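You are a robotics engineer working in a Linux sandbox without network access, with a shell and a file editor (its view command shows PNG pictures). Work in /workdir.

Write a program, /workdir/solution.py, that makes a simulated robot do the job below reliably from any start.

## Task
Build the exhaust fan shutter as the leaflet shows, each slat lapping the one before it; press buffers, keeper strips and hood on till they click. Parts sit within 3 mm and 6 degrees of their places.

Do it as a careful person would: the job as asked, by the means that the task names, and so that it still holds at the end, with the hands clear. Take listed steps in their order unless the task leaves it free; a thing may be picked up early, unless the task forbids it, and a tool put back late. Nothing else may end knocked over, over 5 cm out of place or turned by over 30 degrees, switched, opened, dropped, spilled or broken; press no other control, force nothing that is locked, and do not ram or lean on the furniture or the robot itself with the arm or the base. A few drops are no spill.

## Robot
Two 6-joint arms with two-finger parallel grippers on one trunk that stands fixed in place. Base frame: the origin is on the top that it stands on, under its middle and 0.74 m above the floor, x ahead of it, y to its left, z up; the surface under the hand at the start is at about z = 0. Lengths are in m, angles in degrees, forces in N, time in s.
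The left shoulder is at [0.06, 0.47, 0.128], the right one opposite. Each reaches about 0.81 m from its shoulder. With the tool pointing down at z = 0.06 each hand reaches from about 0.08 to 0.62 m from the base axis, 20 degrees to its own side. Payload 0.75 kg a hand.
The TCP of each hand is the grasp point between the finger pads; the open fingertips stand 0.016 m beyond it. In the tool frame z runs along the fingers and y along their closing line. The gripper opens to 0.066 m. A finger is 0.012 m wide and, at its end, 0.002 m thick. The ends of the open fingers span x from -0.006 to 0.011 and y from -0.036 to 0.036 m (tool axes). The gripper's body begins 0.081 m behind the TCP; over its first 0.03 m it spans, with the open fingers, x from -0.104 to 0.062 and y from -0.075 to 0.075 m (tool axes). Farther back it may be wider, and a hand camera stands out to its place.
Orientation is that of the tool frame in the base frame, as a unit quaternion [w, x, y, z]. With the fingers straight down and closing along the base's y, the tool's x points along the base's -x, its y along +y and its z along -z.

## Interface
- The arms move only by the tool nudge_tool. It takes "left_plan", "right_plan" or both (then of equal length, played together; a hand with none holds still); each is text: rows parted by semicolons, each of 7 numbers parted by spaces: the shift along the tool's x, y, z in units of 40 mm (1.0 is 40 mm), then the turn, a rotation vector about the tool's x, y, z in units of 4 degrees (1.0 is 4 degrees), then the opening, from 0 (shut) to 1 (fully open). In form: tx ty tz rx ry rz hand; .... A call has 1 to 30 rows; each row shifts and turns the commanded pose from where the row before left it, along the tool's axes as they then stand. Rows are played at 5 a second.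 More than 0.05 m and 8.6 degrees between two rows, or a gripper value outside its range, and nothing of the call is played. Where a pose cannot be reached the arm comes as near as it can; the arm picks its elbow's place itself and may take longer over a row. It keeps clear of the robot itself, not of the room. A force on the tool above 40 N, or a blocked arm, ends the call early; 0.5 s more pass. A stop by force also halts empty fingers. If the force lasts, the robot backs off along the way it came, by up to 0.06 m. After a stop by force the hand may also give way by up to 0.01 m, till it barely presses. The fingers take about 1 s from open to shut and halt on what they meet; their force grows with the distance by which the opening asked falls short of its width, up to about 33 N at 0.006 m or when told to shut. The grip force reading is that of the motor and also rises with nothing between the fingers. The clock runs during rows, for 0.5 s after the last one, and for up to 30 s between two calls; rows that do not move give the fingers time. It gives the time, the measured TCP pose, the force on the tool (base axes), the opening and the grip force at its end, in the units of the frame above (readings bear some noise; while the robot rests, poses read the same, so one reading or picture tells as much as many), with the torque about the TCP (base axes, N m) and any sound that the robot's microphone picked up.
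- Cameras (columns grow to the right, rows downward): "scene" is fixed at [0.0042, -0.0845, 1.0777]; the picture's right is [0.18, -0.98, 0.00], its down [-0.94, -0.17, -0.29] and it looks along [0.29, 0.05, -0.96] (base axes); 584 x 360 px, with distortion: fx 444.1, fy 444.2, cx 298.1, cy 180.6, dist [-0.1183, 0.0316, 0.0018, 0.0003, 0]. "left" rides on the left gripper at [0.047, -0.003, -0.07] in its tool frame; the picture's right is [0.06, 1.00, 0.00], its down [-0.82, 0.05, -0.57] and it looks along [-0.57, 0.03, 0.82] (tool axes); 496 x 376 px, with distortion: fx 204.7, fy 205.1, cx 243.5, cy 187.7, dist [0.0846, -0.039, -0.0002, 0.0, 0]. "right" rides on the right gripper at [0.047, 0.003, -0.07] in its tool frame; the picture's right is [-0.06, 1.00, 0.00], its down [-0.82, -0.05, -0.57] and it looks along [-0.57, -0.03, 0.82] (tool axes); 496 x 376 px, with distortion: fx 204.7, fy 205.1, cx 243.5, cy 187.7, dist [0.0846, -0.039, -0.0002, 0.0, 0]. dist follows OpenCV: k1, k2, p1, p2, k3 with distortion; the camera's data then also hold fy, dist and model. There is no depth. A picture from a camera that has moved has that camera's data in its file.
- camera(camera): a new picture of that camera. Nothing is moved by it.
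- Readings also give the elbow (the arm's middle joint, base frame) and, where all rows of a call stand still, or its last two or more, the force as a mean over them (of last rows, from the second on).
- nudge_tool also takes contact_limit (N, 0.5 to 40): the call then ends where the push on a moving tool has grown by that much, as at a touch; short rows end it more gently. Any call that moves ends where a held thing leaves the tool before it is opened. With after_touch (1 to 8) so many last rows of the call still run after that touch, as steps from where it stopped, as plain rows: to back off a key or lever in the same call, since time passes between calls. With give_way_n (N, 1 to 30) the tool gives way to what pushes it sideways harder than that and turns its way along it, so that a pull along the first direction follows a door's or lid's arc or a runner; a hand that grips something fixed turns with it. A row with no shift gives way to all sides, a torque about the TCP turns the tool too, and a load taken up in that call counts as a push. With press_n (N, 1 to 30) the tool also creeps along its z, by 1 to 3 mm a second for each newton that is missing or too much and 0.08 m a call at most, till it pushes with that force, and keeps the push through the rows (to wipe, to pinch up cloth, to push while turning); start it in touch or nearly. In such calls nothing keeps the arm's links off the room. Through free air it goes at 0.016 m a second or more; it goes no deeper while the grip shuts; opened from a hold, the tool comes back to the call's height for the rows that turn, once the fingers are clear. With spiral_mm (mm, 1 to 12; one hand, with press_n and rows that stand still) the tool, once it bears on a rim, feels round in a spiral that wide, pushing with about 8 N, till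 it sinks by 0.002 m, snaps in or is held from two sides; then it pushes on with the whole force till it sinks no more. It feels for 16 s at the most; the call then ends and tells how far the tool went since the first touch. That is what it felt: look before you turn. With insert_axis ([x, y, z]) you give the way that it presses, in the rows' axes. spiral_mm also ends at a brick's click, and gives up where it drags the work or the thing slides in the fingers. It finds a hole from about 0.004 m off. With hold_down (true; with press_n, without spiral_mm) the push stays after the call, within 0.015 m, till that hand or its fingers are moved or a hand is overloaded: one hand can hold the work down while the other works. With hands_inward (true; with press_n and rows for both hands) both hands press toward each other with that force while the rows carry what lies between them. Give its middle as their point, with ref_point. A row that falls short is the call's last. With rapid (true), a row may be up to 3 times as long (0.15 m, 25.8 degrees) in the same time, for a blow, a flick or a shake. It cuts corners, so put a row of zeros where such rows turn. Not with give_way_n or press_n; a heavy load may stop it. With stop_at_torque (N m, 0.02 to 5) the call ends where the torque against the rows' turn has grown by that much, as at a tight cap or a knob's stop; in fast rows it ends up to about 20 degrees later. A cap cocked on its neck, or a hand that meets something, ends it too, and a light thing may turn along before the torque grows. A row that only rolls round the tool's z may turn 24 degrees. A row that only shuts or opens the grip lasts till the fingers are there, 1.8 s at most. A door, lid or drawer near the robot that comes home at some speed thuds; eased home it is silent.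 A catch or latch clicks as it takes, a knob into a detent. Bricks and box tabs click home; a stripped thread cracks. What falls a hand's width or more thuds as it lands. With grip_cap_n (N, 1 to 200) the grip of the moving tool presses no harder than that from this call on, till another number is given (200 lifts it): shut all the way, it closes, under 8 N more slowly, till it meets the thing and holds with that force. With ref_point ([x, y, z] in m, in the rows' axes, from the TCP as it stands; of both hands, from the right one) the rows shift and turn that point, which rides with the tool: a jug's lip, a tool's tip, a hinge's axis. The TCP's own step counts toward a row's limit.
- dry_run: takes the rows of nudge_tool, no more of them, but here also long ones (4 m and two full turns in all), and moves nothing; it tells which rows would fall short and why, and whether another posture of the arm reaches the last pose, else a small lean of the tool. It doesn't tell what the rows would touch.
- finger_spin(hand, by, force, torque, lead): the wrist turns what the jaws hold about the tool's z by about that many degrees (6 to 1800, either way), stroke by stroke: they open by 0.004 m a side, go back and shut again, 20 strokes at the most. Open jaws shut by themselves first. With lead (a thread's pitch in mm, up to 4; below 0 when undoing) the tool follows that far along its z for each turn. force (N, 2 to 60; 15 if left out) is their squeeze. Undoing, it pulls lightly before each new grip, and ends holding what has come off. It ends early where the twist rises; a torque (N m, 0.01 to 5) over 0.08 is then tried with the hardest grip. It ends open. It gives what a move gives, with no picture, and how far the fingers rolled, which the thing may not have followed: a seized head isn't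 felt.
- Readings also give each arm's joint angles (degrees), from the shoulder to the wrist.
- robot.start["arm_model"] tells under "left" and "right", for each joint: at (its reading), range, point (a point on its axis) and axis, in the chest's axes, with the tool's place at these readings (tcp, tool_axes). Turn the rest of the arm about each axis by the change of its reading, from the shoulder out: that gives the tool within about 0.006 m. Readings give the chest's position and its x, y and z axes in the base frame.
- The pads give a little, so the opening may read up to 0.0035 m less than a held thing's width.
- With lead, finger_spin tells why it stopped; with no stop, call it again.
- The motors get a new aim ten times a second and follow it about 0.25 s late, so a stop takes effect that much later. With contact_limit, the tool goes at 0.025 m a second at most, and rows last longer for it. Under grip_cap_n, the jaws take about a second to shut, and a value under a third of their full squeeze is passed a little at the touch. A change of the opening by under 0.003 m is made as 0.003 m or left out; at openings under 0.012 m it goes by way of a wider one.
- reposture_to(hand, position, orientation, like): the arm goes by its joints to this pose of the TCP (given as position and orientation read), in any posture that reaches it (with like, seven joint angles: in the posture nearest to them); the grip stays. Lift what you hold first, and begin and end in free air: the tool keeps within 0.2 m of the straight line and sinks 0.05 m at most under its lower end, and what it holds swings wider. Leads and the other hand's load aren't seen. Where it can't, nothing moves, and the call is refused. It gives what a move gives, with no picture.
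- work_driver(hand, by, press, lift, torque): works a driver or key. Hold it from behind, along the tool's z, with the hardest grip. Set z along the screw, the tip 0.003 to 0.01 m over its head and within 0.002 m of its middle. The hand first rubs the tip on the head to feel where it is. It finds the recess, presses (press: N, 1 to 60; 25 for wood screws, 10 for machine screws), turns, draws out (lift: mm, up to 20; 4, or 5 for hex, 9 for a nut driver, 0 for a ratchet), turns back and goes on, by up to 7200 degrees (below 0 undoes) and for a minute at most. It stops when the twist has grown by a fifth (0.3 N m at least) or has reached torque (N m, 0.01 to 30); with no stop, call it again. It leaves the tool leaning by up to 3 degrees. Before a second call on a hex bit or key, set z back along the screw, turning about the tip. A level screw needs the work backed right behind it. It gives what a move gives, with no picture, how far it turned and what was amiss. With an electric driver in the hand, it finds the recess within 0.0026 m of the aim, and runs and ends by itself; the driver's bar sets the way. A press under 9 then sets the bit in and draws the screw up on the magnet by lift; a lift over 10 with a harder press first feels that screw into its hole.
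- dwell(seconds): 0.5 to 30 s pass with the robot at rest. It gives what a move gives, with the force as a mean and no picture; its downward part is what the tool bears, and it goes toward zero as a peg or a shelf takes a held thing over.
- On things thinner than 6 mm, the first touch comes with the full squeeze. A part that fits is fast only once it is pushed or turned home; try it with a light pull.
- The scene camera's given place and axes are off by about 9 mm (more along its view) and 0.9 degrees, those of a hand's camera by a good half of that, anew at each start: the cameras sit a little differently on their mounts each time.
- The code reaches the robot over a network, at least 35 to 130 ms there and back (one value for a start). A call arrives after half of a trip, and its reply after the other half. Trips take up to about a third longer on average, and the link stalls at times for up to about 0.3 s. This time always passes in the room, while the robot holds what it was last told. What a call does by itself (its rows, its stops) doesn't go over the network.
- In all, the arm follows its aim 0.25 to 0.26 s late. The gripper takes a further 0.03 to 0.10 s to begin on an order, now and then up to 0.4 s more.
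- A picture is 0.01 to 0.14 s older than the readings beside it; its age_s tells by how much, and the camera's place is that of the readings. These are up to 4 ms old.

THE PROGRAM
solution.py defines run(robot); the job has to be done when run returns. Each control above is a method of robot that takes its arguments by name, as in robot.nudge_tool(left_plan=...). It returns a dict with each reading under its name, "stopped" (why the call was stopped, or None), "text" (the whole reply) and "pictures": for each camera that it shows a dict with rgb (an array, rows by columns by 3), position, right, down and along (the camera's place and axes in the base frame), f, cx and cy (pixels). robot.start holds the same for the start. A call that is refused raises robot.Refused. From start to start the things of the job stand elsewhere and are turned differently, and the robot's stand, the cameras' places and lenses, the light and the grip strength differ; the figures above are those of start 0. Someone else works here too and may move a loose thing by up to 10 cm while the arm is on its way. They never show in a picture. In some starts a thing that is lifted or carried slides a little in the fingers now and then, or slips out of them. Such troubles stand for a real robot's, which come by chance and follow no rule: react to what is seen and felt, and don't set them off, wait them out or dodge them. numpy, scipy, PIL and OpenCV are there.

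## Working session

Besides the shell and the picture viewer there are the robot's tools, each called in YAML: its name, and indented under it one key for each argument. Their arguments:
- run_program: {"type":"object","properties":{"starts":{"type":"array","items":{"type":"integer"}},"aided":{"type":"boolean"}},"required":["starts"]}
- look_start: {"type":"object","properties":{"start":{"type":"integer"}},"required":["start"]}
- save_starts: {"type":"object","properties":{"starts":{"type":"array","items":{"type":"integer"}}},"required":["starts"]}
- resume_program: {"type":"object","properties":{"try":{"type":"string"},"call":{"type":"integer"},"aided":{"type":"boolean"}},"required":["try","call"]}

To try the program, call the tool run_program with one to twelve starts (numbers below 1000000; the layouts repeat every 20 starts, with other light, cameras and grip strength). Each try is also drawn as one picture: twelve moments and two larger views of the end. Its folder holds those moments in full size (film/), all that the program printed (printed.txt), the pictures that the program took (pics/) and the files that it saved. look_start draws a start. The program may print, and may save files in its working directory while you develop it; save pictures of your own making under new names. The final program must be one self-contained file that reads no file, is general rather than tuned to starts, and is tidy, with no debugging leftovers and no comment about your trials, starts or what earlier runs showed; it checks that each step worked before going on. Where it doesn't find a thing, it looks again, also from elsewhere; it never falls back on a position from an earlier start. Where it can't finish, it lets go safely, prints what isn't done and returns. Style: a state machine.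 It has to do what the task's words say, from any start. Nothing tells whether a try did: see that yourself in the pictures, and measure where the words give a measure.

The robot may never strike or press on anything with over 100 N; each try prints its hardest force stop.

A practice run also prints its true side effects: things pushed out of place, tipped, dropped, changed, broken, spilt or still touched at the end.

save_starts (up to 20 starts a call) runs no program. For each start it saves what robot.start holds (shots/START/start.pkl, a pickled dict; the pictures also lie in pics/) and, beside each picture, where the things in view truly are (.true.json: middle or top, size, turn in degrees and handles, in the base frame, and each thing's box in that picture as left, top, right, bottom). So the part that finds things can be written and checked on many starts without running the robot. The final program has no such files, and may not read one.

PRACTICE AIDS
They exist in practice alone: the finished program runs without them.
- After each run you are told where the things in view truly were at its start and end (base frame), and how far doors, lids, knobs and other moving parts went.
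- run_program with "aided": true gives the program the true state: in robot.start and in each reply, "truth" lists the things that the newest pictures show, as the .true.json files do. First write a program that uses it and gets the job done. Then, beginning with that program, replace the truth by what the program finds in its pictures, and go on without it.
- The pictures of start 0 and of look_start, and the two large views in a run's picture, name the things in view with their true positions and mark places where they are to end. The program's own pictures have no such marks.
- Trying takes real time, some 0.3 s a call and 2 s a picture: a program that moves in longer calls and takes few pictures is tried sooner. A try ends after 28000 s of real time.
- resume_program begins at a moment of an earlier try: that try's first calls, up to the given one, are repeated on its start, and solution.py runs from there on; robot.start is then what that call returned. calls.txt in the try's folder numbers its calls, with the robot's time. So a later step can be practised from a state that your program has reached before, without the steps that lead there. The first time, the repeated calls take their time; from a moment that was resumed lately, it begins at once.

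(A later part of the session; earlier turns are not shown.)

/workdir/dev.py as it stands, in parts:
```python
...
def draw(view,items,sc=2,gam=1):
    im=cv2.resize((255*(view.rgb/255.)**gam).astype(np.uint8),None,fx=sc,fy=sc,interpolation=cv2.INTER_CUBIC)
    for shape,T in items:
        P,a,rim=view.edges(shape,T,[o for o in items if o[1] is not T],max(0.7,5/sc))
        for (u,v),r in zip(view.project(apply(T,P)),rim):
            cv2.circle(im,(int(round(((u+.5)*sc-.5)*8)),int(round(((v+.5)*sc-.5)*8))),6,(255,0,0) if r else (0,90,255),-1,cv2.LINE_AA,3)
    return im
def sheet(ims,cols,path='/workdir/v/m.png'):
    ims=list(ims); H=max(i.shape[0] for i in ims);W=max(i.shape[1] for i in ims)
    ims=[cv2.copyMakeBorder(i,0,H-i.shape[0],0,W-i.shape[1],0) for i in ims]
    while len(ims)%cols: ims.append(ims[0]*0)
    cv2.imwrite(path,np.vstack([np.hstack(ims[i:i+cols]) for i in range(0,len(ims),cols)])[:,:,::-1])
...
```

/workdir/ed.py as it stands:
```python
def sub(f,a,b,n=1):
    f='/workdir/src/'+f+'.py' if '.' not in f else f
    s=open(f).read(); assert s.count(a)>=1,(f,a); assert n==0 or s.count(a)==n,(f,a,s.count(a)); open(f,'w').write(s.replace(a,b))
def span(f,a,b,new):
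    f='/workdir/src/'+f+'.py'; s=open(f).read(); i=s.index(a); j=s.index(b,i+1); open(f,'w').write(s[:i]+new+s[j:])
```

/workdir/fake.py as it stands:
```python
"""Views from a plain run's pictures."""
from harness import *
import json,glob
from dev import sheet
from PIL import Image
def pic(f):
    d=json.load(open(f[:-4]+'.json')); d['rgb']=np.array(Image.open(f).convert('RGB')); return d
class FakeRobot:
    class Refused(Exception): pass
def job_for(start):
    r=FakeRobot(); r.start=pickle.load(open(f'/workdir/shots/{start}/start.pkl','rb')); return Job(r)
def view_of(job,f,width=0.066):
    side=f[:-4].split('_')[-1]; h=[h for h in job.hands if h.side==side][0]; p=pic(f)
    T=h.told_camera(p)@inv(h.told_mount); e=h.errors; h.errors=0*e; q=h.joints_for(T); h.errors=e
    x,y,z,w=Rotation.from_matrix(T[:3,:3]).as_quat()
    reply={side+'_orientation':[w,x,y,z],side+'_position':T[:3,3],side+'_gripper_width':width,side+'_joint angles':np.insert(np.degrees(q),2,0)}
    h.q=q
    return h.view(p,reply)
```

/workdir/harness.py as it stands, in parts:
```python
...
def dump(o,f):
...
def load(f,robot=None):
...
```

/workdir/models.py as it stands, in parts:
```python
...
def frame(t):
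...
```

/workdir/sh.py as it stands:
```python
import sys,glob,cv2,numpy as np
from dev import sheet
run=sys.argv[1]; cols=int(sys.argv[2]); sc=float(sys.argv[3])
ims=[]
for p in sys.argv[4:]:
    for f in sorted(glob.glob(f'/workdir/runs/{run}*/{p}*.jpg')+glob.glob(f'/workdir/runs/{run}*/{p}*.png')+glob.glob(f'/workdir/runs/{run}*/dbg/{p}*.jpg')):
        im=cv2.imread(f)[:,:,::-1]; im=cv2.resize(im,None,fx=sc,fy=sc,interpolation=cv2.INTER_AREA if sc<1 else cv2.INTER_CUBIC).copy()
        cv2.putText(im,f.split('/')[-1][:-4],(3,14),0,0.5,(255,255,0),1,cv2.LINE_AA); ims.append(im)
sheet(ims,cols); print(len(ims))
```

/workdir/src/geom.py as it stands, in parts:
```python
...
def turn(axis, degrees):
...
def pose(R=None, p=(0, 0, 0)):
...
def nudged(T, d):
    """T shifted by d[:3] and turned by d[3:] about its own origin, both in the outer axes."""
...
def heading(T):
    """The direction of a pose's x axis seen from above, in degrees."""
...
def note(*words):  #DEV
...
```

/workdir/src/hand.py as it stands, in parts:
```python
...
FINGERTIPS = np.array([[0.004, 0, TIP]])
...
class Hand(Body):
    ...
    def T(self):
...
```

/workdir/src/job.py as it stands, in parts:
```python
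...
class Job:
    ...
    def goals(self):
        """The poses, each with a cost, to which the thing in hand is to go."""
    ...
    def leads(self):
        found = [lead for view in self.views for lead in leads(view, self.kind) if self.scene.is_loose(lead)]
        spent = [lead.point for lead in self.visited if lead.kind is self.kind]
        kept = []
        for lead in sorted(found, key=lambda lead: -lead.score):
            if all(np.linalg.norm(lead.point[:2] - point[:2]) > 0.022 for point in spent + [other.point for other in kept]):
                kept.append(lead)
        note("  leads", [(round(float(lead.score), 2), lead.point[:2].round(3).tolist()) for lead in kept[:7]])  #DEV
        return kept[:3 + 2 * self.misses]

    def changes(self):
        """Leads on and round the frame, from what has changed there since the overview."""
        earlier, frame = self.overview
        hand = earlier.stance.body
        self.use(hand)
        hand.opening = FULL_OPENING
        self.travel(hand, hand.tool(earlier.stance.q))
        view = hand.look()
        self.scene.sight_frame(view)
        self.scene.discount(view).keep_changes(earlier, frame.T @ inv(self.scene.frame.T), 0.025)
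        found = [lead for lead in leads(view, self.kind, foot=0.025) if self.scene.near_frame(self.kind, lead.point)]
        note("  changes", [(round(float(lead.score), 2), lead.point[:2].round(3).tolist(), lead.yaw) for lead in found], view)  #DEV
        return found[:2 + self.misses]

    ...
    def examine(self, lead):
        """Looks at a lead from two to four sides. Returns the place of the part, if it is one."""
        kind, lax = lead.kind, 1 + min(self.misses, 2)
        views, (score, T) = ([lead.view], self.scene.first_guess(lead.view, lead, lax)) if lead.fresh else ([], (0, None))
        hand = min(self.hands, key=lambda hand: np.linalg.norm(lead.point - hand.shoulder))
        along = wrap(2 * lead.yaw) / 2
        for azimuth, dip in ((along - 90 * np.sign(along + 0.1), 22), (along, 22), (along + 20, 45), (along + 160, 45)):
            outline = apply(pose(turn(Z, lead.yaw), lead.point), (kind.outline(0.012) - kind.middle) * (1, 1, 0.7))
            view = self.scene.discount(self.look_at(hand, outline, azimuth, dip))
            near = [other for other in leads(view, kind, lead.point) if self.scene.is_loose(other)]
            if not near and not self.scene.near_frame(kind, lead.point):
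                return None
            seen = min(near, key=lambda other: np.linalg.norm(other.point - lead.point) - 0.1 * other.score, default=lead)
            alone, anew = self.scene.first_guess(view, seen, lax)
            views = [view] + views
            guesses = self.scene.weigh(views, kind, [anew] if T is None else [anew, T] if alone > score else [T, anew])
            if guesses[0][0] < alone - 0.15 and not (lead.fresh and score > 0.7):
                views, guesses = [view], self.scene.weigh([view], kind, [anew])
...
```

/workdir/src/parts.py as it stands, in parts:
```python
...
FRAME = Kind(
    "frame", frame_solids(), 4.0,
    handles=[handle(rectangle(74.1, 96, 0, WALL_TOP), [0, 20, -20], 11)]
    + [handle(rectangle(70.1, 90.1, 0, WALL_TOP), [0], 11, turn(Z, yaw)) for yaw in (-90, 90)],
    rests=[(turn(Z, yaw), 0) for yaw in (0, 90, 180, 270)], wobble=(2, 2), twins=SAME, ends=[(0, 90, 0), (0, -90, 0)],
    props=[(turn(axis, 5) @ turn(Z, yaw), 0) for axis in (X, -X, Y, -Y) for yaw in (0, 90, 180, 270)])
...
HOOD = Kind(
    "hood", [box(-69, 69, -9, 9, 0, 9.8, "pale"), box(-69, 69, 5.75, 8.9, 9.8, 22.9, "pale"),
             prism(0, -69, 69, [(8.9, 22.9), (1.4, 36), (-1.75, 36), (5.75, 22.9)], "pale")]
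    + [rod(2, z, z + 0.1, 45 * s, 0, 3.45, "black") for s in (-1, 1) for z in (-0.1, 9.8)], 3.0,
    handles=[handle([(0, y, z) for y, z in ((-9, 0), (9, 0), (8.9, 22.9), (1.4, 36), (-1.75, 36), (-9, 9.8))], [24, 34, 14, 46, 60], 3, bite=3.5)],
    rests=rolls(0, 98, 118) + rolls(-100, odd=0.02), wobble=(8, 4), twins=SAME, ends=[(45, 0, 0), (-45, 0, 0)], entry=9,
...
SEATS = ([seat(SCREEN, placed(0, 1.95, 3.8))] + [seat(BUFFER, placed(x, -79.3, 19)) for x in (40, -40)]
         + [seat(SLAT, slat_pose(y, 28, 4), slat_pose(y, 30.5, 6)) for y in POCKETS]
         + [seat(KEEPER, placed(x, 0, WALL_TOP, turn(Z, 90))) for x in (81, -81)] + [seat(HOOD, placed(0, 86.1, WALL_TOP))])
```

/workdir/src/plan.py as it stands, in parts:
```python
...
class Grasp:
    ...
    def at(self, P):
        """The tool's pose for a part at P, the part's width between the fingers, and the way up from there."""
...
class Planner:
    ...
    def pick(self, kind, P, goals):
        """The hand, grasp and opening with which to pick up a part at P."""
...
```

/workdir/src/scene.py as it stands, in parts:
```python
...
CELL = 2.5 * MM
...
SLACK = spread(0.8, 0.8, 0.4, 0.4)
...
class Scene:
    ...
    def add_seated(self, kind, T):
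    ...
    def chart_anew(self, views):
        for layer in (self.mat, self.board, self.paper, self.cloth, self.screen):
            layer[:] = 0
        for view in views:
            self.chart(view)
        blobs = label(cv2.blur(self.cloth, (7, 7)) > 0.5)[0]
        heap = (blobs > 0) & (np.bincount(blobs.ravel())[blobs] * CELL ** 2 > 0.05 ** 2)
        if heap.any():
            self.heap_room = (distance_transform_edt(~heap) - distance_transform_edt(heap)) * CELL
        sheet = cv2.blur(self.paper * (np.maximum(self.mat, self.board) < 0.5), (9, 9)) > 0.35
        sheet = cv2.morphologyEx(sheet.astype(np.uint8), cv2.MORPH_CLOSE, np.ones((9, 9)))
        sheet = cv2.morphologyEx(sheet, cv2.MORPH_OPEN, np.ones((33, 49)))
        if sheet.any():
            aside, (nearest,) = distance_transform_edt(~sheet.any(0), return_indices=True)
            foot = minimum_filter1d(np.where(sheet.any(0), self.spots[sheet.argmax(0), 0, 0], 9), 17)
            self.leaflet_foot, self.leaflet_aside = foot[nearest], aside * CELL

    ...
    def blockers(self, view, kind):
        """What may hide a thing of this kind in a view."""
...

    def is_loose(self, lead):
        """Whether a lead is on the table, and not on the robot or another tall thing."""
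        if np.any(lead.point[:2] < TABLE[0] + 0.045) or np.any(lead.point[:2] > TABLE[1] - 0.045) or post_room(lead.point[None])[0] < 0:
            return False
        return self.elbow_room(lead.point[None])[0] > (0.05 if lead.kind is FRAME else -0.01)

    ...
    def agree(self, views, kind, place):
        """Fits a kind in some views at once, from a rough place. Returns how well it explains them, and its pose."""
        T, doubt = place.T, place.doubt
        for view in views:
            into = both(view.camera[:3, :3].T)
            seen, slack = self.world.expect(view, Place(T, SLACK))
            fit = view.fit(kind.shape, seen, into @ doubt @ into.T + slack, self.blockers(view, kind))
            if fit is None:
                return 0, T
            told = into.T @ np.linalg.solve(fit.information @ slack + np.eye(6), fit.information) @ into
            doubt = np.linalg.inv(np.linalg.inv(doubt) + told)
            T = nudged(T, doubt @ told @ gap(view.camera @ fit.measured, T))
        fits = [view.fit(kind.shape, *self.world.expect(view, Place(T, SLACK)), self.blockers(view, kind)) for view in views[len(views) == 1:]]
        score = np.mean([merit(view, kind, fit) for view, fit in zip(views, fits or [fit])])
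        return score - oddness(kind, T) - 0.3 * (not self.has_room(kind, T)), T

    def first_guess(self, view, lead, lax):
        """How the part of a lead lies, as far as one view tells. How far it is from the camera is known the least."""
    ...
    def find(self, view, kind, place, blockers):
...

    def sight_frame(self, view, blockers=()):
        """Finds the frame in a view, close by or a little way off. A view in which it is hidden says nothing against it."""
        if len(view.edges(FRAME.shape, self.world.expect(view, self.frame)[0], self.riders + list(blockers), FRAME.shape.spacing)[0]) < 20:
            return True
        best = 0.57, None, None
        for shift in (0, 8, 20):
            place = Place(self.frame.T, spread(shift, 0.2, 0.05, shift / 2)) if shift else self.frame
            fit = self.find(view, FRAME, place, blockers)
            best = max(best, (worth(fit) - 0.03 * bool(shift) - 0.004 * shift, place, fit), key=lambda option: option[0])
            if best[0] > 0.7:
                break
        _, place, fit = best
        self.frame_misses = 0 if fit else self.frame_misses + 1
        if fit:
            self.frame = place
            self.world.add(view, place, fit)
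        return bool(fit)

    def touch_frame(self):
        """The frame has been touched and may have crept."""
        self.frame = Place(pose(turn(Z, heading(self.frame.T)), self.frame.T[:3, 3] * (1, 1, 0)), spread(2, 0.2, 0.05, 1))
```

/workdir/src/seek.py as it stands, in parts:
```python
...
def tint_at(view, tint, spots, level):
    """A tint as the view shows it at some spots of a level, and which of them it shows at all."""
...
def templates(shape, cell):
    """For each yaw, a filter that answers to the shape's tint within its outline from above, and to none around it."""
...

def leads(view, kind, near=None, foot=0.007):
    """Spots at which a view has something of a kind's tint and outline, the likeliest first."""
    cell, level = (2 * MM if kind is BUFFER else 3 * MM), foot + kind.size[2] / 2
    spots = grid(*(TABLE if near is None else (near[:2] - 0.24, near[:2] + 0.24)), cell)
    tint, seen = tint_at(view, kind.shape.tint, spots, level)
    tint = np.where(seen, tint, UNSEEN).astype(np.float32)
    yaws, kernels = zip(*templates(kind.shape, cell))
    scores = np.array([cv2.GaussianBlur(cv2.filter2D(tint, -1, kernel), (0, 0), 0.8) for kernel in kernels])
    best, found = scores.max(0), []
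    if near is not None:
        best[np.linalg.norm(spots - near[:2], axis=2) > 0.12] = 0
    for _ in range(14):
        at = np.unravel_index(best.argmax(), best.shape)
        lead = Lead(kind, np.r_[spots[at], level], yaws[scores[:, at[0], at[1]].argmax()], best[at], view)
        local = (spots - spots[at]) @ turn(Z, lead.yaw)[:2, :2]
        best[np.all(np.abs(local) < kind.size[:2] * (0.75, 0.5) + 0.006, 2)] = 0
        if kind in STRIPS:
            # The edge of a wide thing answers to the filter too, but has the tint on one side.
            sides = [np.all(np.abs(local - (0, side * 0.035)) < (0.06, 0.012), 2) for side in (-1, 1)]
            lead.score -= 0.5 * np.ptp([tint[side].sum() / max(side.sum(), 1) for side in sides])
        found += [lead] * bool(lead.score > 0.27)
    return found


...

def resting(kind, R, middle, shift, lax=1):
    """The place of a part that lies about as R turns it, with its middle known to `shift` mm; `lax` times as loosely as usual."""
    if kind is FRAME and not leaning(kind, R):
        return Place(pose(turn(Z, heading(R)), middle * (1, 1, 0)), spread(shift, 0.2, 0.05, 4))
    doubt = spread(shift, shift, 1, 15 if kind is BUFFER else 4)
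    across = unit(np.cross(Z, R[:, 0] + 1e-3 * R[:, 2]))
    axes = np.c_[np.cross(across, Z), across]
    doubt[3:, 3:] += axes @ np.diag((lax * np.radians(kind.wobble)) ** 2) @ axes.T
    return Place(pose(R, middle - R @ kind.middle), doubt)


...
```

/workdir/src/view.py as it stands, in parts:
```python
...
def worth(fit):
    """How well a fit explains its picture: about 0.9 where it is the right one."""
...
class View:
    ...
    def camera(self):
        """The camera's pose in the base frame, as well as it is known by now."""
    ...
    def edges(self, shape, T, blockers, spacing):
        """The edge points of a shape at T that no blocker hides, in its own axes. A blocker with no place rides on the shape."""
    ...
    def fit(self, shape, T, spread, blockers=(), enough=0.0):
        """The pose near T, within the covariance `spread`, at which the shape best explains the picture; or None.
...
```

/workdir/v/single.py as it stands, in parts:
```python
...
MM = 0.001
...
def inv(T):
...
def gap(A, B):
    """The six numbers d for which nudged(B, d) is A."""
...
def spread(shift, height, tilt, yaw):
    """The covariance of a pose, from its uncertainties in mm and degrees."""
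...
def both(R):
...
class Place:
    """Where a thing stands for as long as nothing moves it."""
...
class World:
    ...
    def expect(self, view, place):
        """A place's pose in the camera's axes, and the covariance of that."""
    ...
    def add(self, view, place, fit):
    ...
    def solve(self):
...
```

View /workdir/v/m.png

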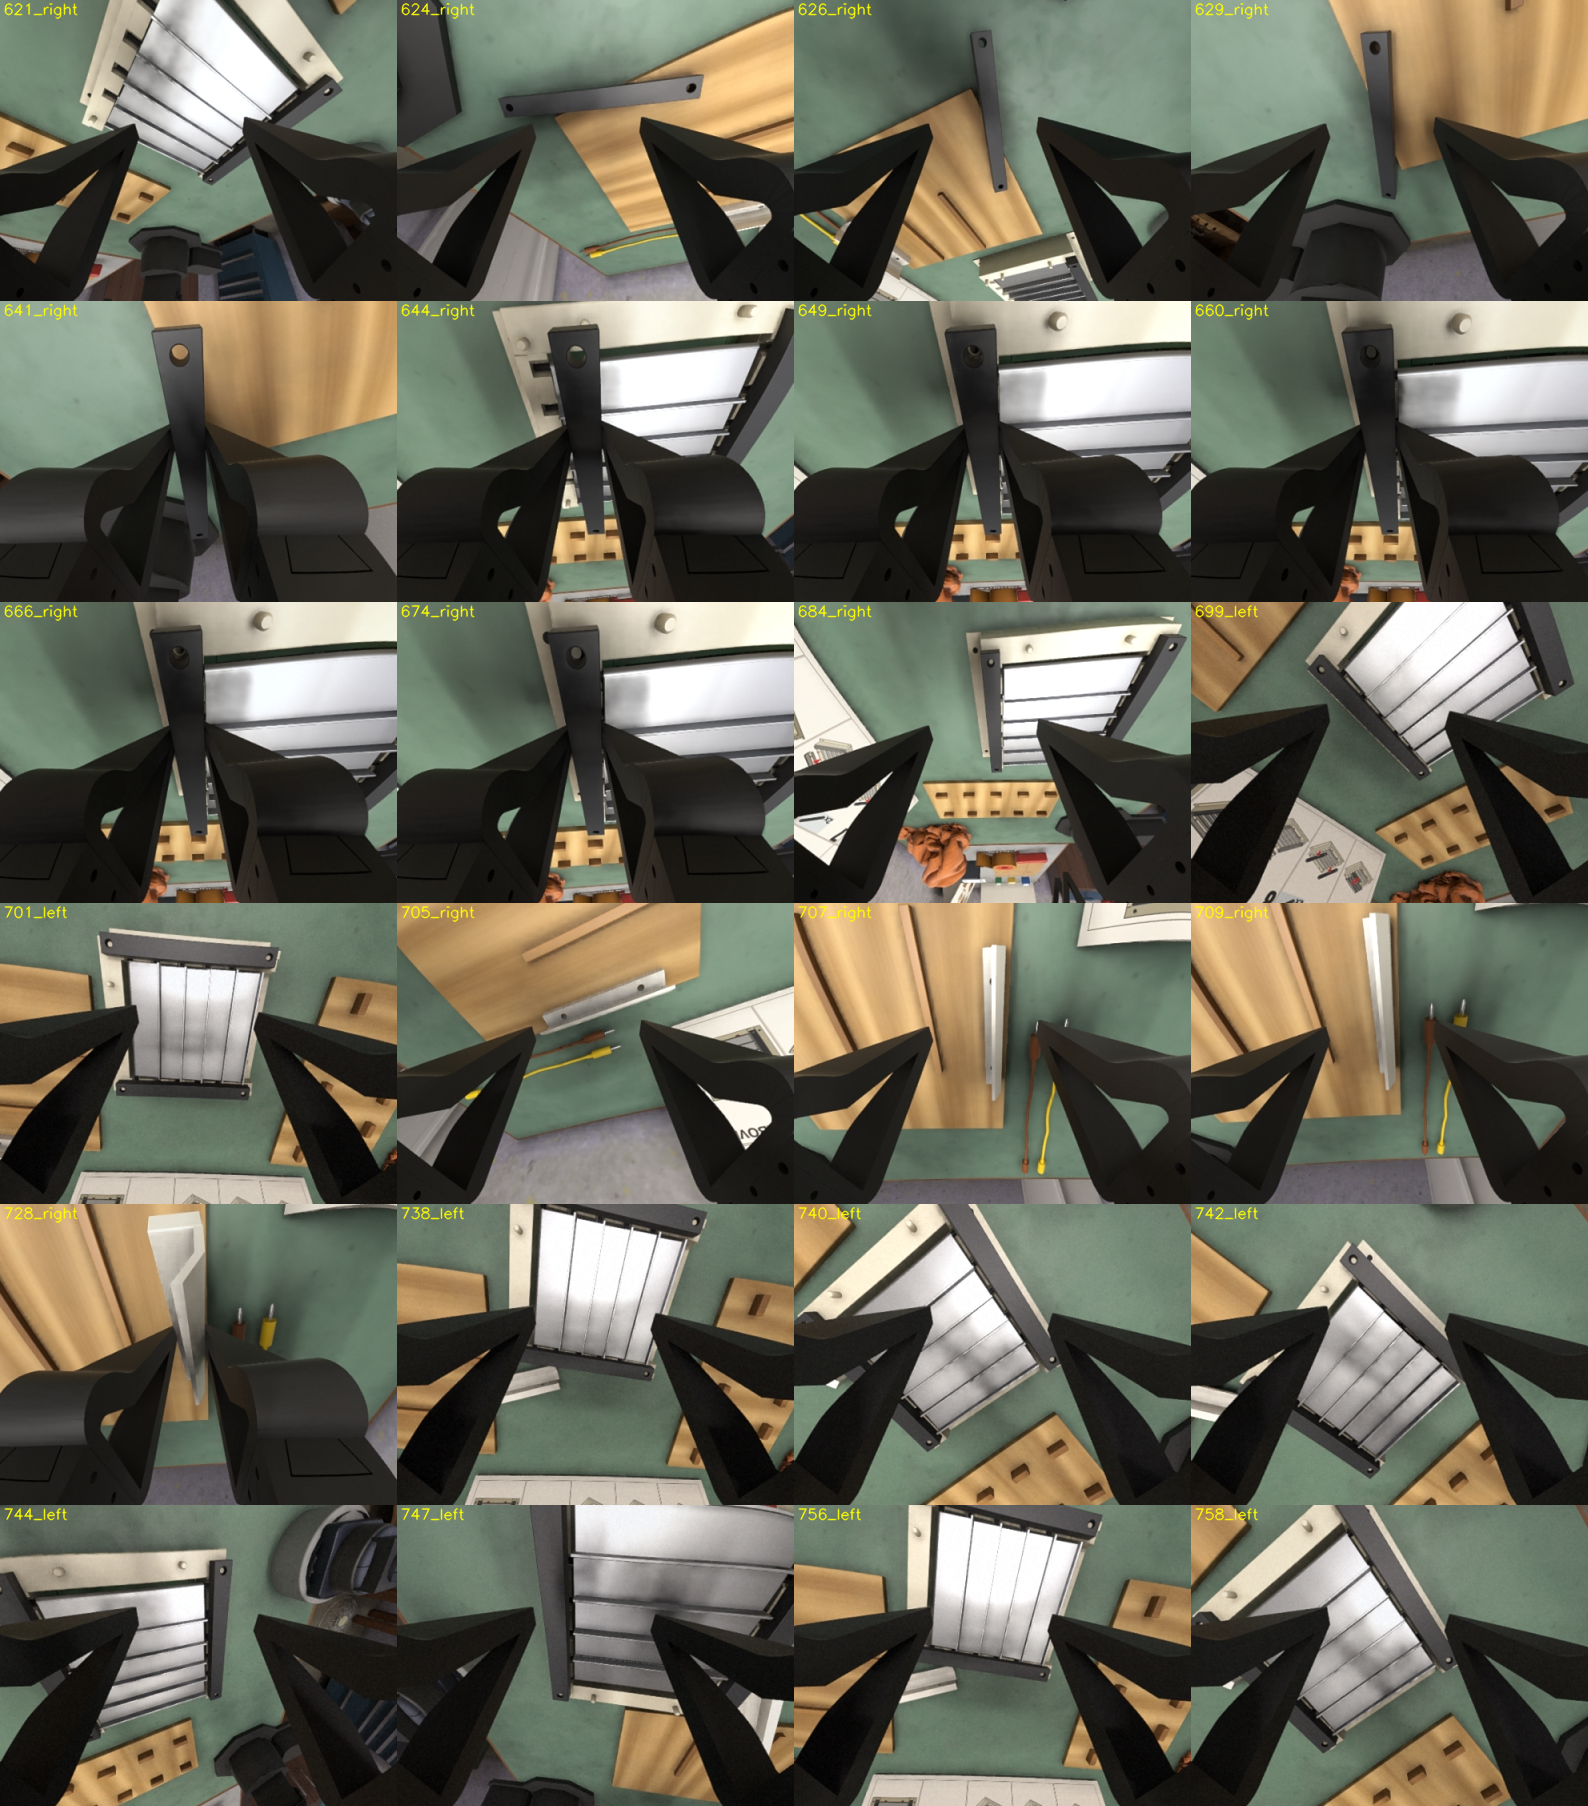

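```bash
cd /workdir && nproc && free -g | head -2; ls runs/029_start1/dbg | grep held | tail -8; python sh.py 035_start115 3 1.3 pics/707 pics/709 pics/728; cp v/m.png v/m1.png; for n in 709 728; do cat runs/035_start115/pics/${n}_right.json | cut -c1-150; echo; done; awk '$1>=652 && $1<=690' runs/035_start115/calls.txt | tr '\n' ';'
```

```text
2
               total        used        free      shared  buff/cache   available
Mem:               3           0           3           0           0           3
0824_266_held.jpg
0824_266_held.pkl
0831_268_held.jpg
0831_268_held.pkl
0834_270_held.jpg
0834_270_held.pkl
0842_272_held.jpg
0842_272_held.pkl
3
{"position": [0.4811, -0.1394, 0.1571], "right": [0.9972, -0.0745, -0.0015], "down": [-0.0606, -0.8235, 0.564], "along": [-0.0433, -0.5624, -0.8257], 

{"position": [0.4789, -0.1391, 0.1527], "right": [0.9976, -0.0653, 0.0189], "down": [-0.0648, -0.8278, 0.5572], "along": [-0.0208, -0.5572, -0.8302], 

652 1044.2 s nudge_tool;653 1044.3 s camera;654 1050.3 s nudge_tool;655 1050.4 s camera;656 1051.9 s nudge_tool;657 1052.9 s nudge_tool;658 1053.9 s nudge_tool;659 1055.0 s nudge_tool;660 1056.0 s nudge_tool;661 1057.0 s nudge_tool;662 1058.1 s nudge_tool;663 1059.1 s nudge_tool;664 1060.1 s nudge_tool;665 1061.2 s nudge_tool;666 1062.2 s nudge_tool;667 1063.2 s nudge_tool;668 1064.2 s nudge_tool;669 1065.3 s nudge_tool;670 1066.3 s nudge_tool;671 1067.3 s nudge_tool;672 1068.8 s nudge_tool;673 1070.8 s nudge_tool;674 1070.9 s camera;675 1073.9 s nudge_tool;676 1075.7 s nudge_tool;677 1082.4 s nudge_tool;678 1087.7 s nudge_tool;679 1088.8 s nudge_tool;680 1090.6 s nudge_tool;681 1096.9 s nudge_tool;682 1100.2 s nudge_tool;683 1100.3 s camera;684 1113.2 s nudge_tool;685 1113.3 s camera;686 1126.1 s nudge_tool;687 1126.2 s camera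;688 1135.1 s nudge_tool;689 1135.2 s camera;690 1158.2 s nudge_tool;
```

View /workdir/v/m1.png

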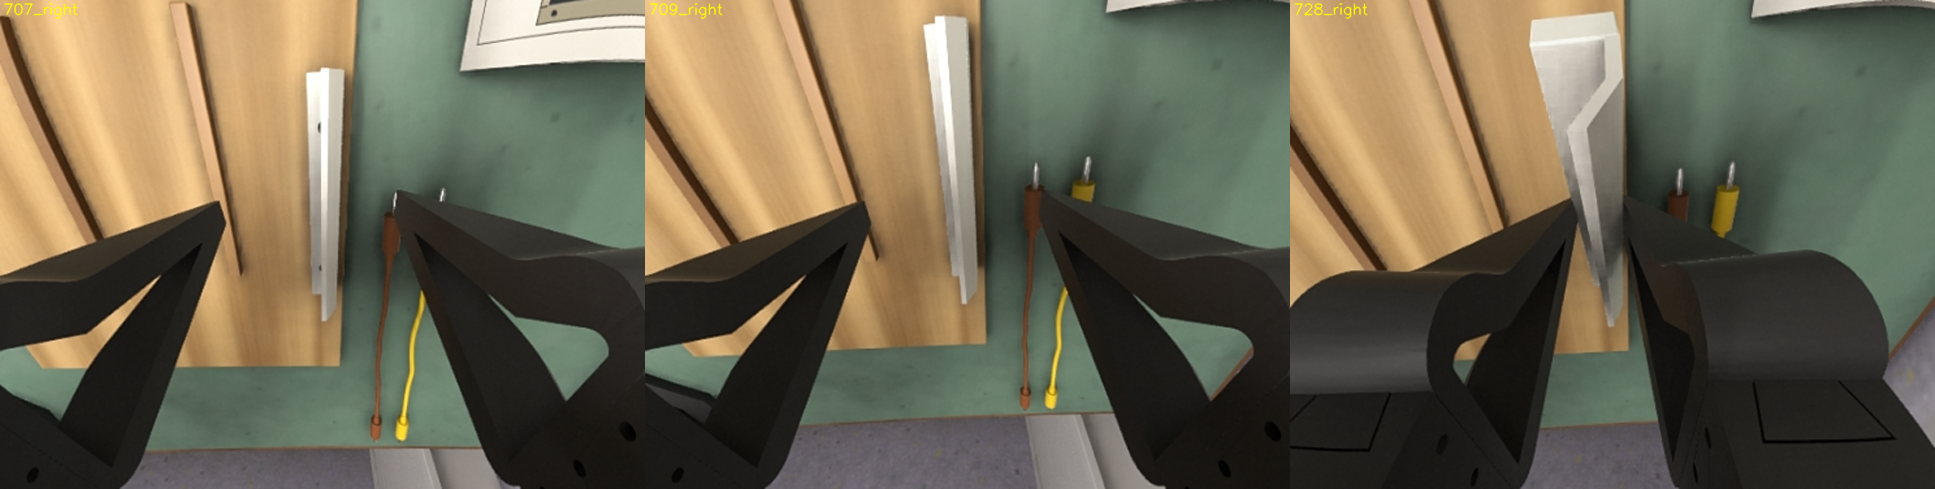

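```bash
cd /workdir && cp -r src old/src_035 && ls runs/035_start115/pics/*.png | sed 's#.*/##' | tr '\n' ' ' | cut -c1-1000; cat > t44.py <<'E'
from fake import *
R='runs/035_start115/pics/'
job=job_for(115); s=job.scene
fs=[f for f in sorted(glob.glob(R+'*_[lr]*.png')) if int(f.split('/')[-1][:3])>0]
def V(n,w=0.066): return view_of(job,glob.glob(R+'%03d_*.png'%n)[0],w)
if __name__=='__main__':
    job.views=[view_of(job,f) for f in fs[:10]]; s.chart_anew(job.views)
    s.frame=Place(pose(turn(Z,-91),(0.331,0.083,0)),spread(15,0.2,0.05,6))
    for f in fs[10:24]:
        print(f,s.sight_frame(view_of(job,f)),s.frame.T[:3,3],heading(s.frame.T))
E
python t44.py | grep -v "  sight"
```

```text
000_left.png 000_right.png 000_scene.png 004_right.png 006_right.png 009_right.png 011_right.png 013_right.png 017_left.png 020_left.png 022_left.png 025_left.png 027_left.png 030_left.png 033_left.png 036_left.png 038_left.png 041_left.png 044_left.png 048_right.png 051_right.png 054_right.png 057_right.png 063_left.png 080_left.png 098_left.png 101_left.png 103_left.png 105_left.png 109_right.png 111_right.png 114_right.png 116_right.png 118_right.png 134_right.png 136_right.png 145_right.png 152_right.png 165_right.png 170_right.png 177_right.png 185_right.png 190_right.png 199_right.png 205_right.png 207_right.png 210_right.png 212_right.png 214_right.png 216_right.png 224_right.png 226_right.png 236_right.png 243_right.png 249_right.png 256_right.png 264_right.png 271_right.png 274_right.png 276_right.png 278_right.png 280_right.png 284_left.png 294_left.png 296_left.png 299_left.png 306_left.png 314_left.png 316_left.png 319_left.png 321_left.png 323_left.png 332_left.png 335_lef
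runs/035_start115/pics/030_left.png True [0.34 0.08 0.  ] -87.2831664725025
runs/035_start115/pics/033_left.png True [0.33 0.08 0.  ] -91.31643202644543
runs/035_start115/pics/036_left.png True [0.33 0.08 0.  ] -91.20954914950069
runs/035_start115/pics/038_left.png True [0.33 0.08 0.  ] -91.2369074897939
runs/035_start115/pics/041_left.png True [0.33 0.08 0.  ] -91.30041909115526
runs/035_start115/pics/044_left.png True [ 0.33  0.08 -0.  ] -91.2323903969064
runs/035_start115/pics/048_right.png True [ 0.33  0.08 -0.  ] -91.08048677080522
runs/035_start115/pics/051_right.png True [ 0.33  0.08 -0.  ] -91.31564614147793
runs/035_start115/pics/054_right.png True [ 0.33  0.08 -0.  ] -91.43962263484873
runs/035_start115/pics/057_right.png True [ 0.33  0.08 -0.  ] -91.42254518564219
runs/035_start115/pics/063_left.png True [ 0.33  0.08 -0.  ] -91.64254697312737
runs/035_start115/pics/080_left.png False [ 0.33  0.08 -0.  ] -91.64254697312737
runs/035_start115/pics/098_left.png False [ 0.33  0.08 -0.  ] -91.64254697312737
runs/035_start115/pics/101_left.png False [ 0.33  0.08 -0.  ] -91.64254697312737
```

```bash
cd /workdir && cat > t45.py <<'E'
from t44 import *
note.out=lambda *w:None
job.views=[view_of(job,f) for f in fs[:10]]; s.chart_anew(job.views)
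s.frame=Place(pose(turn(Z,-91),(0.331,0.083,0)),spread(15,0.2,0.05,6))
for f in fs[10:20]: s.sight_frame(view_of(job,f))
s.frame=Place(pose(turn(Z,180),(0.275,0.045,0)),spread(15,0.2,0.05,6))
for n in (101,103,105,109,111): print(n,s.sight_frame(V(n)),s.frame.T[:3,3]*1e3,heading(s.frame.T))
for k in range(10): s.add_seated(SEATS[k].kind,SEATS[k].T)
s.touch_frame()
for n in (684,699,701): print(n,s.sight_frame(V(n)),s.frame.T[:3,3]*1e3,heading(s.frame.T))
dump((job,),'ck115.pkl')
ims=[]
for n in (738,740,742,744,756,758,760,762):
    v=V(n); row=[]
    for shape,bl in ((FRAME.shape,s.riders),(s.assembly,[])):
        for sh in (20,35):
            t=time.time()
            T,cov=job.world.expect(v,Place(s.frame.T,spread(sh,0.2,0.05,8)))
            f=v.fit(shape,T,2*cov,bl,0.76); P=v.camera@f.T
            row.append('W%.2f m%.2f w%.2f c%.2f %s %.0f t%.1f'%(worth(f),f.match,f.weakest,f.colour,(P[:2,3]*1e3).round(),heading(P),time.time()-t))
    print(n,*row,sep=' | '); ims.append(draw(v,[(shape,f.T)],1))
sheet(ims,4)
E
python t45.py
```

```text
101 True [271.81  44.09  -0.02] -179.66615914762247
103 True [271.9   44.07  -0.04] -179.684098096507
105 True [271.84  44.17  -0.03] -179.64674356185094
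109 True [272.51  43.75  -0.03] -179.63016516391795
111 True [272.44  43.89  -0.03] -179.62454946027054
684 True [272.22  43.7   -0.  ] -179.7615129591219
699 True [272.3   43.68   0.02] -179.79044380248217
701 True [272.26  43.64   0.  ] -179.7321497144858
738 | W0.47 m0.50 w0.23 c0.66 [257.  52.] 174 t0.6 | W0.43 m0.42 w0.22 c0.68 [259.  54.] 176 t0.6 | W0.82 m0.85 w0.74 c0.85 [232.  55.] 174 t0.8 | W0.83 m0.85 w0.77 c0.86 [232.  55.] 174 t0.8
740 | W0.92 m0.94 w0.85 c1.00 [232.  55.] 174 t0.3 | W0.93 m0.94 w0.85 c1.00 [232.  55.] 174 t0.3 | W0.87 m0.90 w0.80 c0.91 [232.  55.] 174 t1.1 | W0.54 m0.51 w0.27 c0.87 [250.  53.] 174 t2.8
742 | W0.96 m0.97 w0.91 c1.00 [232.  55.] 174 t0.2 | W0.96 m0.97 w0.91 c1.00 [232.  55.] 174 t0.2 | W0.89 m0.91 w0.89 c0.89 [232.  55.] 174 t0.9 | W0.90 m0.91 w0.89 c0.89 [232.  55.] 174 t0.6
744 | W0.53 m0.53 w0.22 c0.87 [257.  53.] 174 t0.6 | W0.53 m0.53 w0.21 c0.87 [257.  53.] 174 t0.7 | W0.59 m0.59 w0.31 c0.89 [255.  53.] 174 t2.5 | W0.59 m0.59 w0.31 c0.89 [255.  53.] 174 t2.8
756 | W0.53 m0.53 w0.25 c0.81 [259.  52.] 174 t0.6 | W0.44 m0.39 w0.21 c0.78 [260.  53.] 175 t0.5 | W0.84 m0.86 w0.80 c0.88 [232.  55.] 174 t1.0 | W0.84 m0.86 w0.79 c0.88 [232.  55.] 174 t1.1
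758 | W0.92 m0.94 w0.84 c1.00 [232.  55.] 174 t0.3 | W0.93 m0.94 w0.84 c1.00 [232.  55.] 174 t0.3 | W0.88 m0.90 w0.83 c0.89 [232.  55.] 174 t1.1 | W0.52 m0.50 w0.26 c0.83 [250.  53.] 174 t3.0
760 | W0.63 m0.72 w0.33 c0.78 [259.  52.] 174 t0.6 | W0.67 m0.74 w0.44 c0.78 [259.  52.] 174 t0.6 | W0.85 m0.87 w0.83 c0.86 [232.  55.] 174 t1.0 | W0.85 m0.86 w0.82 c0.86 [233.  55.] 174 t1.0
762 | W0.94 m0.96 w0.88 c1.00 [233.  55.] 174 t0.2 | W0.95 m0.96 w0.88 c1.00 [233.  55.] 174 t0.2 | W0.88 m0.90 w0.87 c0.88 [232.  55.] 174 t0.8 | W0.88 m0.90 w0.87 c0.88 [232.  55.] 174 t0.6
```

View /workdir/v/m.png

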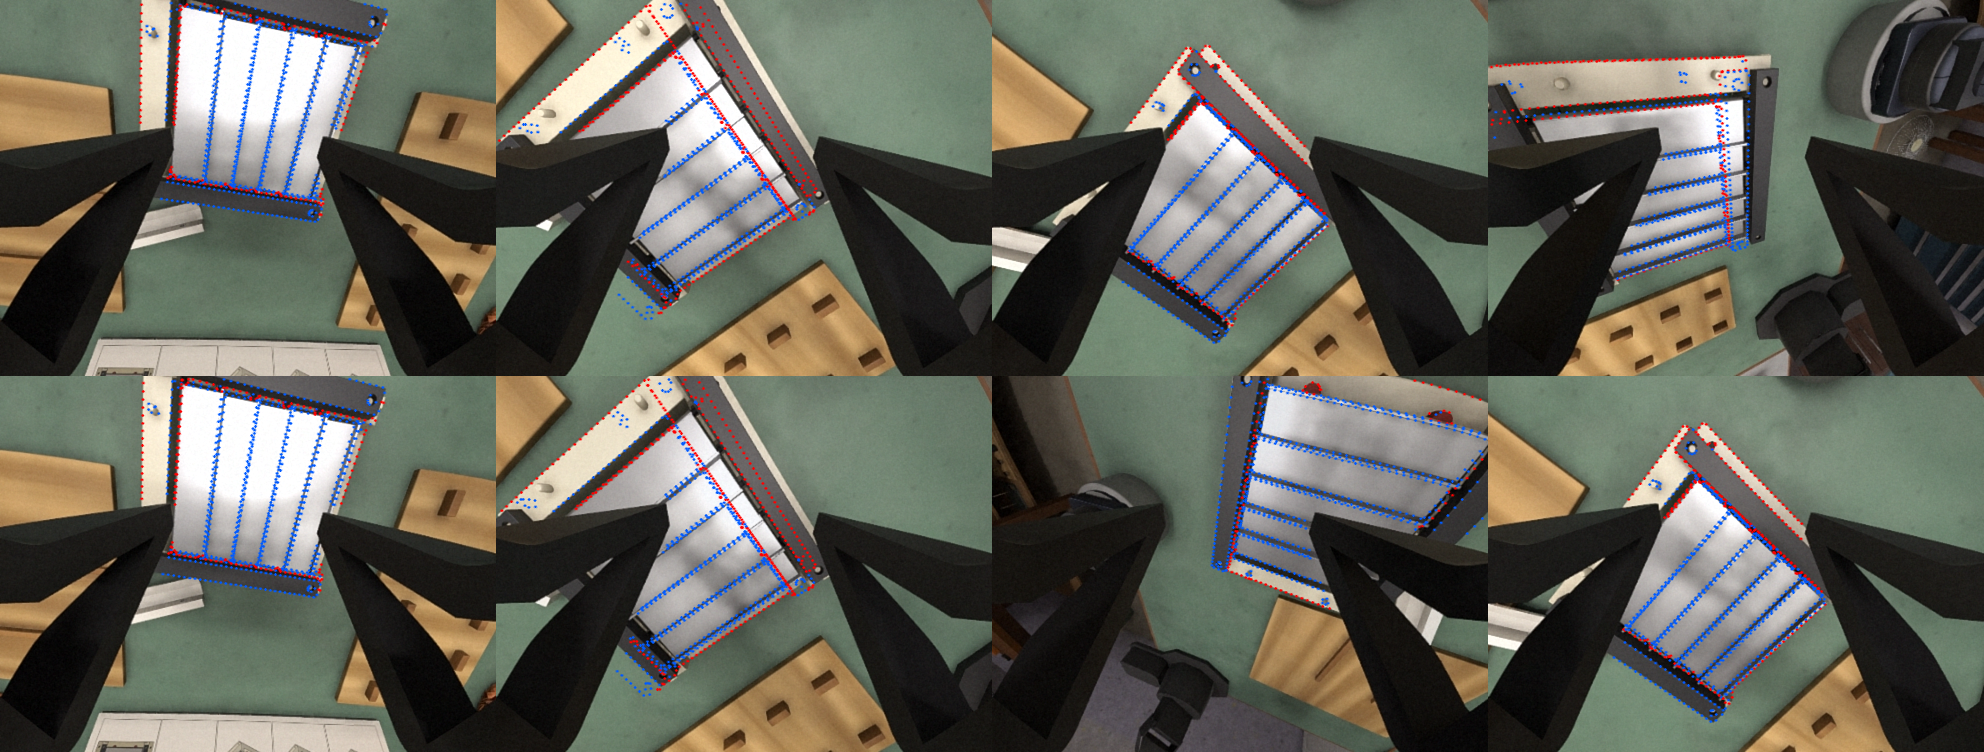

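```bash
cd /workdir && python - <<'E'
from ed import *
# leaflet only where the mat is
sub('scene',"""        sheet = cv2.blur(self.paper * (np.maximum(self.mat, self.board) < 0.5), (9, 9)) > 0.35
""","""        on_table = np.maximum(self.mat, self.board).sum(0) * CELL > 0.05
        sheet = cv2.blur(self.paper * (np.maximum(self.mat, self.board) < 0.5) * on_table, (9, 9)) > 0.35
""")
# the frame is sought with what is seated in it
sub('seek',"""def leads(view, kind, near=None, foot=0.007):
    \"\"\"Spots at which a view has something of a kind's tint and outline, the likeliest first.\"\"\"""",
"""def leads(view, kind, shape, near=None, foot=0.007):
    \"\"\"Spots at which a view has something of the tint and outline of a kind's shape, the likeliest first.\"\"\"""")
sub('seek',"tint_at(view, kind.shape.tint, spots, level)","tint_at(view, shape.tint, spots, level)")
sub('seek',"zip(*templates(kind.shape, cell))","zip(*templates(shape, cell))")
sub('scene',"""    def is_loose(self, lead):""","""    def guise(self, view, kind):
        \"\"\"The shape by which a kind is sought, and what may hide it. The frame is sought with all that is seated in it.\"\"\"
        return (self.assembly, []) if kind is FRAME else (kind.shape, self.blockers(view, kind))

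    def loose_leads(self, view, kind, near=None):
        return [lead for lead in leads(view, kind, self.guise(view, kind)[0], near) if self.is_loose(lead)]

    def is_loose(self, lead):""")
span('scene',"""        T, doubt = place.T, place.doubt
        for view in views:""","""        score = np.mean([merit""","""        def fit_in(view, doubt):
            (seen, slack), (shape, blockers) = self.world.expect(view, Place(T, SLACK)), self.guise(view, kind)
            return view.fit(shape, seen, doubt + slack, blockers), slack

        T, doubt = place.T, place.doubt
        for view in views:
            into = both(view.camera[:3, :3].T)
            fit, slack = fit_in(view, into @ doubt @ into.T)
            if fit is None:
                return 0, T
            told = into.T @ np.linalg.solve(fit.information @ slack + np.eye(6), fit.information) @ into
            doubt = np.linalg.inv(np.linalg.inv(doubt) + told)
            T = nudged(T, doubt @ told @ gap(view.camera @ fit.measured, T))
        fits = [fit_in(view, 0)[0] for view in views[len(views) == 1:]]
""")
span('scene',"    def sight_frame(self, view, blockers=()):","        _, place, fit = best","""    def whereabouts(self, view, blockers):
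        \"\"\"Places at which to look for the frame, each with how unlikely it is: where it was, then farther and farther off.\"\"\"
        yield 0, self.frame
        yield 0.06, Place(self.frame.T, spread(8, 0.2, 0.05, 4))
        for shift in 0.035 * np.array([0 * X, X, -X, Y, -Y]):
            T, cov = self.world.expect(view, Place(pose(p=shift) @ self.frame.T, spread(20, 0.2, 0.05, 10)))
            fit = view.fit(self.assembly, T, 2 * cov, blockers)
            if worth(fit) > 0.68:
                P = view.camera @ fit.T
                yield 0.12, Place(pose(turn(Z, heading(P)), P[:3, 3] * (1, 1, 0)), spread(4, 0.2, 0.05, 2))

    def sight_frame(self, view, blockers=()):
        \"\"\"Finds the frame in a view, close by or a little way off. A view in which it is hidden says nothing against it.\"\"\"
        if len(view.edges(FRAME.shape, self.world.expect(view, self.frame)[0], self.riders + list(blockers), FRAME.shape.spacing)[0]) < 20:
            return True
        best = 0.57, None, None
        for cost, place in self.whereabouts(view, blockers):
            fit = self.find(view, FRAME, place, blockers)
            best = max(best, (worth(fit) - cost, place, fit), key=lambda option: option[0])
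            if best[0] > 0.7:
                break
""")
sub('job',"found = [lead for view in self.views for lead in leads(view, self.kind) if self.scene.is_loose(lead)]","found = [lead for view in self.views for lead in self.scene.loose_leads(view, self.kind)]")
sub('job',"leads(view, self.kind, foot=0.025)","leads(view, self.kind, self.kind.shape, foot=0.025)")
sub('job',"near = [other for other in leads(view, kind, lead.point) if self.scene.is_loose(other)]","near = self.scene.loose_leads(view, kind, lead.point)")
E
cat > t46.py <<'E'
from t44 import *
job,=load('ck115.pkl',job.hands[0].robot); import t44; t44.job=job; s=job.scene; F=s.frame
note.out=lambda *w:None
for n in (738,740,742,744,747,756,758,760,762):
    s.frame=F; sg=list(job.world.sightings); t=time.time()
    j,=load('ck115.pkl',None); t44.job=j
    print(n,j.scene.sight_frame(V(n)),j.scene.frame.T[:2,3]*1e3,heading(j.scene.frame.T),time.time()-t)
t44.job=job
s.frame=None
for n in (771,773,775,777,779,782,784,786,788,790):
    v=V(n)
    for l in s.loose_leads(v,FRAME): 
        g=s.first_guess(v,l,1); print(n,round(l.score,2),l.point*1e3,l.yaw,round(g[0],2),g[1][:2,3]*1e3,round(heading(g[1])))
E
python t46.py
```

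```text
738 True [231.9   54.81] 173.97431439582732 2.6628010272979736
740 True [232.2  55. ] 174.12105552005198 2.832479238510132
742 True [235.65  53.61] 173.35104258410124 0.9791178703308105
744 True [232.61  54.61] 173.8248413993204 4.231555700302124
747 True [232.39  55.57] 173.944736695248 2.9081063270568848
756 True [231.91  54.76] 173.94191259527122 2.334449291229248
758 True [232.37  54.96] 174.08460438298485 2.7889199256896973
760 True [232.25  55.  ] 173.97161446599534 4.625495672225952
762 True [234.55  54.21] 174.10284462172697 1.0375065803527832
771 0.54 [230.    74.    27.85] 84.0 0.59 [233.58  72.6 ] -6
773 0.38 [242.    80.    27.85] 84.0 0.42 [236.09  82.28] 174
782 0.49 [230.    50.    27.85] 174.0 0.93 [232.23  54.76] 174
784 0.54 [236.    50.    27.85] 174.0 0.92 [232.71  54.91] 174
786 0.36 [257.     5.    27.85] 84.0 0.53 [251.67  16.82] 178
790 0.39 [305.    -4.    27.85] 78.0 0.41 [310.9    3.31] 166
```

```bash
cd /workdir && python - <<'E'
from ed import *
sub('scene',"""                P = view.camera @ fit.T
                yield 0.12, Place(pose(turn(Z, heading(P)), P[:3, 3] * (1, 1, 0)), spread(4, 0.2, 0.05, 2))
""","""                yield 0.12, standing(view.camera @ fit.T, 8, 4)
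""")
sub('scene',"yield 0.06, Place(self.frame.T, spread(8, 0.2, 0.05, 4))","yield 0.06, standing(self.frame.T, 8, 4)")
sub('scene',"self.world.expect(view, Place(pose(p=shift) @ self.frame.T, spread(20, 0.2, 0.05, 10)))","self.world.expect(view, standing(pose(p=shift) @ self.frame.T, 20, 10))")
sub('scene',"""            self.frame = place
            self.world.add(view, place, fit)""","""            self.frame = place if place is self.frame else standing(view.camera @ fit.T, 8, 4)
            self.world.add(view, self.frame, fit)""")
sub('scene',"self.frame = Place(pose(turn(Z, heading(self.frame.T)), self.frame.T[:3, 3] * (1, 1, 0)), spread(2, 0.2, 0.05, 1))","self.frame = standing(self.frame.T, 2, 1)")
sub('seek',"""def resting(kind, R, middle, shift, lax=1):""","""def standing(T, shift, yaw):
    \"\"\"The place of the frame flat on the table at about T, known to `shift` mm and `yaw` degrees.\"\"\"
    return Place(pose(turn(Z, heading(T)), T[:3, 3] * (1, 1, 0)), spread(shift, 0.2, 0.05, yaw))


def resting(kind, R, middle, shift, lax=1):""")
sub('seek',"return Place(pose(turn(Z, heading(R)), middle * (1, 1, 0)), spread(shift, 0.2, 0.05, 4))","return standing(pose(R, middle), shift, 4)")
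E
python t46.py | head -9; cat > t47.py <<'E'
from t44 import *
job,=load('ck115.pkl',None); import t44; t44.job=job; s=job.scene
note.out=lambda *w:None
v=V(709); l=max(s.loose_leads(v,HOOD),key=lambda l:l.score); sc,P=s.first_guess(v,l,1); print(sc,P[:3,3],heading(P))
job.kind=HOOD; h,g,sp=job.plan.pick(HOOD,P,job.goals()); T,w,up=g.at(P); held=inv(T)@P; print(g.way,g.offset,g.lean); job.hand=h
v=V(728,0.017); into=inv(h.mount); cov=both(into[:3,:3])@spread(1.5,2,3,2)@both(into[:3,:3].T)
pads=pose(p=FINGERTIPS[0]-3*MM*Z); ims=[]
for a in range(-90,91,15):
    G=pads@pose(turn(Y,a))@inv(pads)@held; t=time.time()
    f=v.fit(HOOD.shape,into@G,4*cov,[]); 
    if f: print(a,round(worth(f),2),gap(h.mount@f.T,held)*U,round(time.time()-t,2)); ims.append(draw(v,[(HOOD.shape,f.T)],1))
sheet(ims,5)
E
python t47.py
```

```text
738 True [231.89  54.78] 173.96860296742693 2.666102647781372
740 True [232.21  54.97] 174.12286515791797 2.9121673107147217
742 True [233.55  54.47] 173.33715702747025 1.0161609649658203
744 True [232.61  54.57] 173.81977185485013 4.359272718429565
747 True [232.39  55.52] 173.9406991650016 3.036125659942627
756 True [231.97  54.79] 173.9708177791969 2.369051933288574
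758 True [232.38  54.93] 174.09242030355725 5.134531259536743
760 True [232.18  54.99] 173.96248806944502 4.761573314666748
762 True [232.48  55.12] 174.0895116219102 1.018592119216919
0.9305633425385093 [ 0.48 -0.2   0.01] -92.87648563417633
-1 0.046 0
-90 0.42 [ 36.67   1.63 -47.52  -5.07 -89.26  -1.69] 0.1
-75 0.34 [ 21.64   1.42 -53.66  -4.02 -67.1   -0.98] 0.13
-60 0.29 [ 13.49   0.17 -46.18  -2.36 -54.72   0.78] 0.12
-45 0.31 [  6.6    1.15 -31.36  -2.92 -36.02   0.28] 0.11
-30 0.32 [  3.94   0.99 -20.31  -2.88 -24.56   0.59] 0.1
-15 0.3 [ -0.19   0.21 -12.03   1.38  -7.23   0.37] 0.09
0 0.3 [ 1.11  0.56 -3.91  1.9   0.62  0.05] 0.09
15 0.33 [ 8.33  2.46 18.4  -0.95 23.03 -1.07] 0.08
30 0.53 [10.13  0.03 25.72  0.84 31.33  0.33] 0.07
45 0.49 [17.6  -0.55 19.94  3.02 31.2  -0.01] 0.08
60 0.44 [27.12 -8.58 42.62  5.08 56.19  6.53] 0.07
75 0.41 [42.2   2.61 34.81  2.18 75.89 -3.22] 0.07
90 0.39 [49.78  3.67 35.66  0.56 88.04 -2.92] 0.07
```

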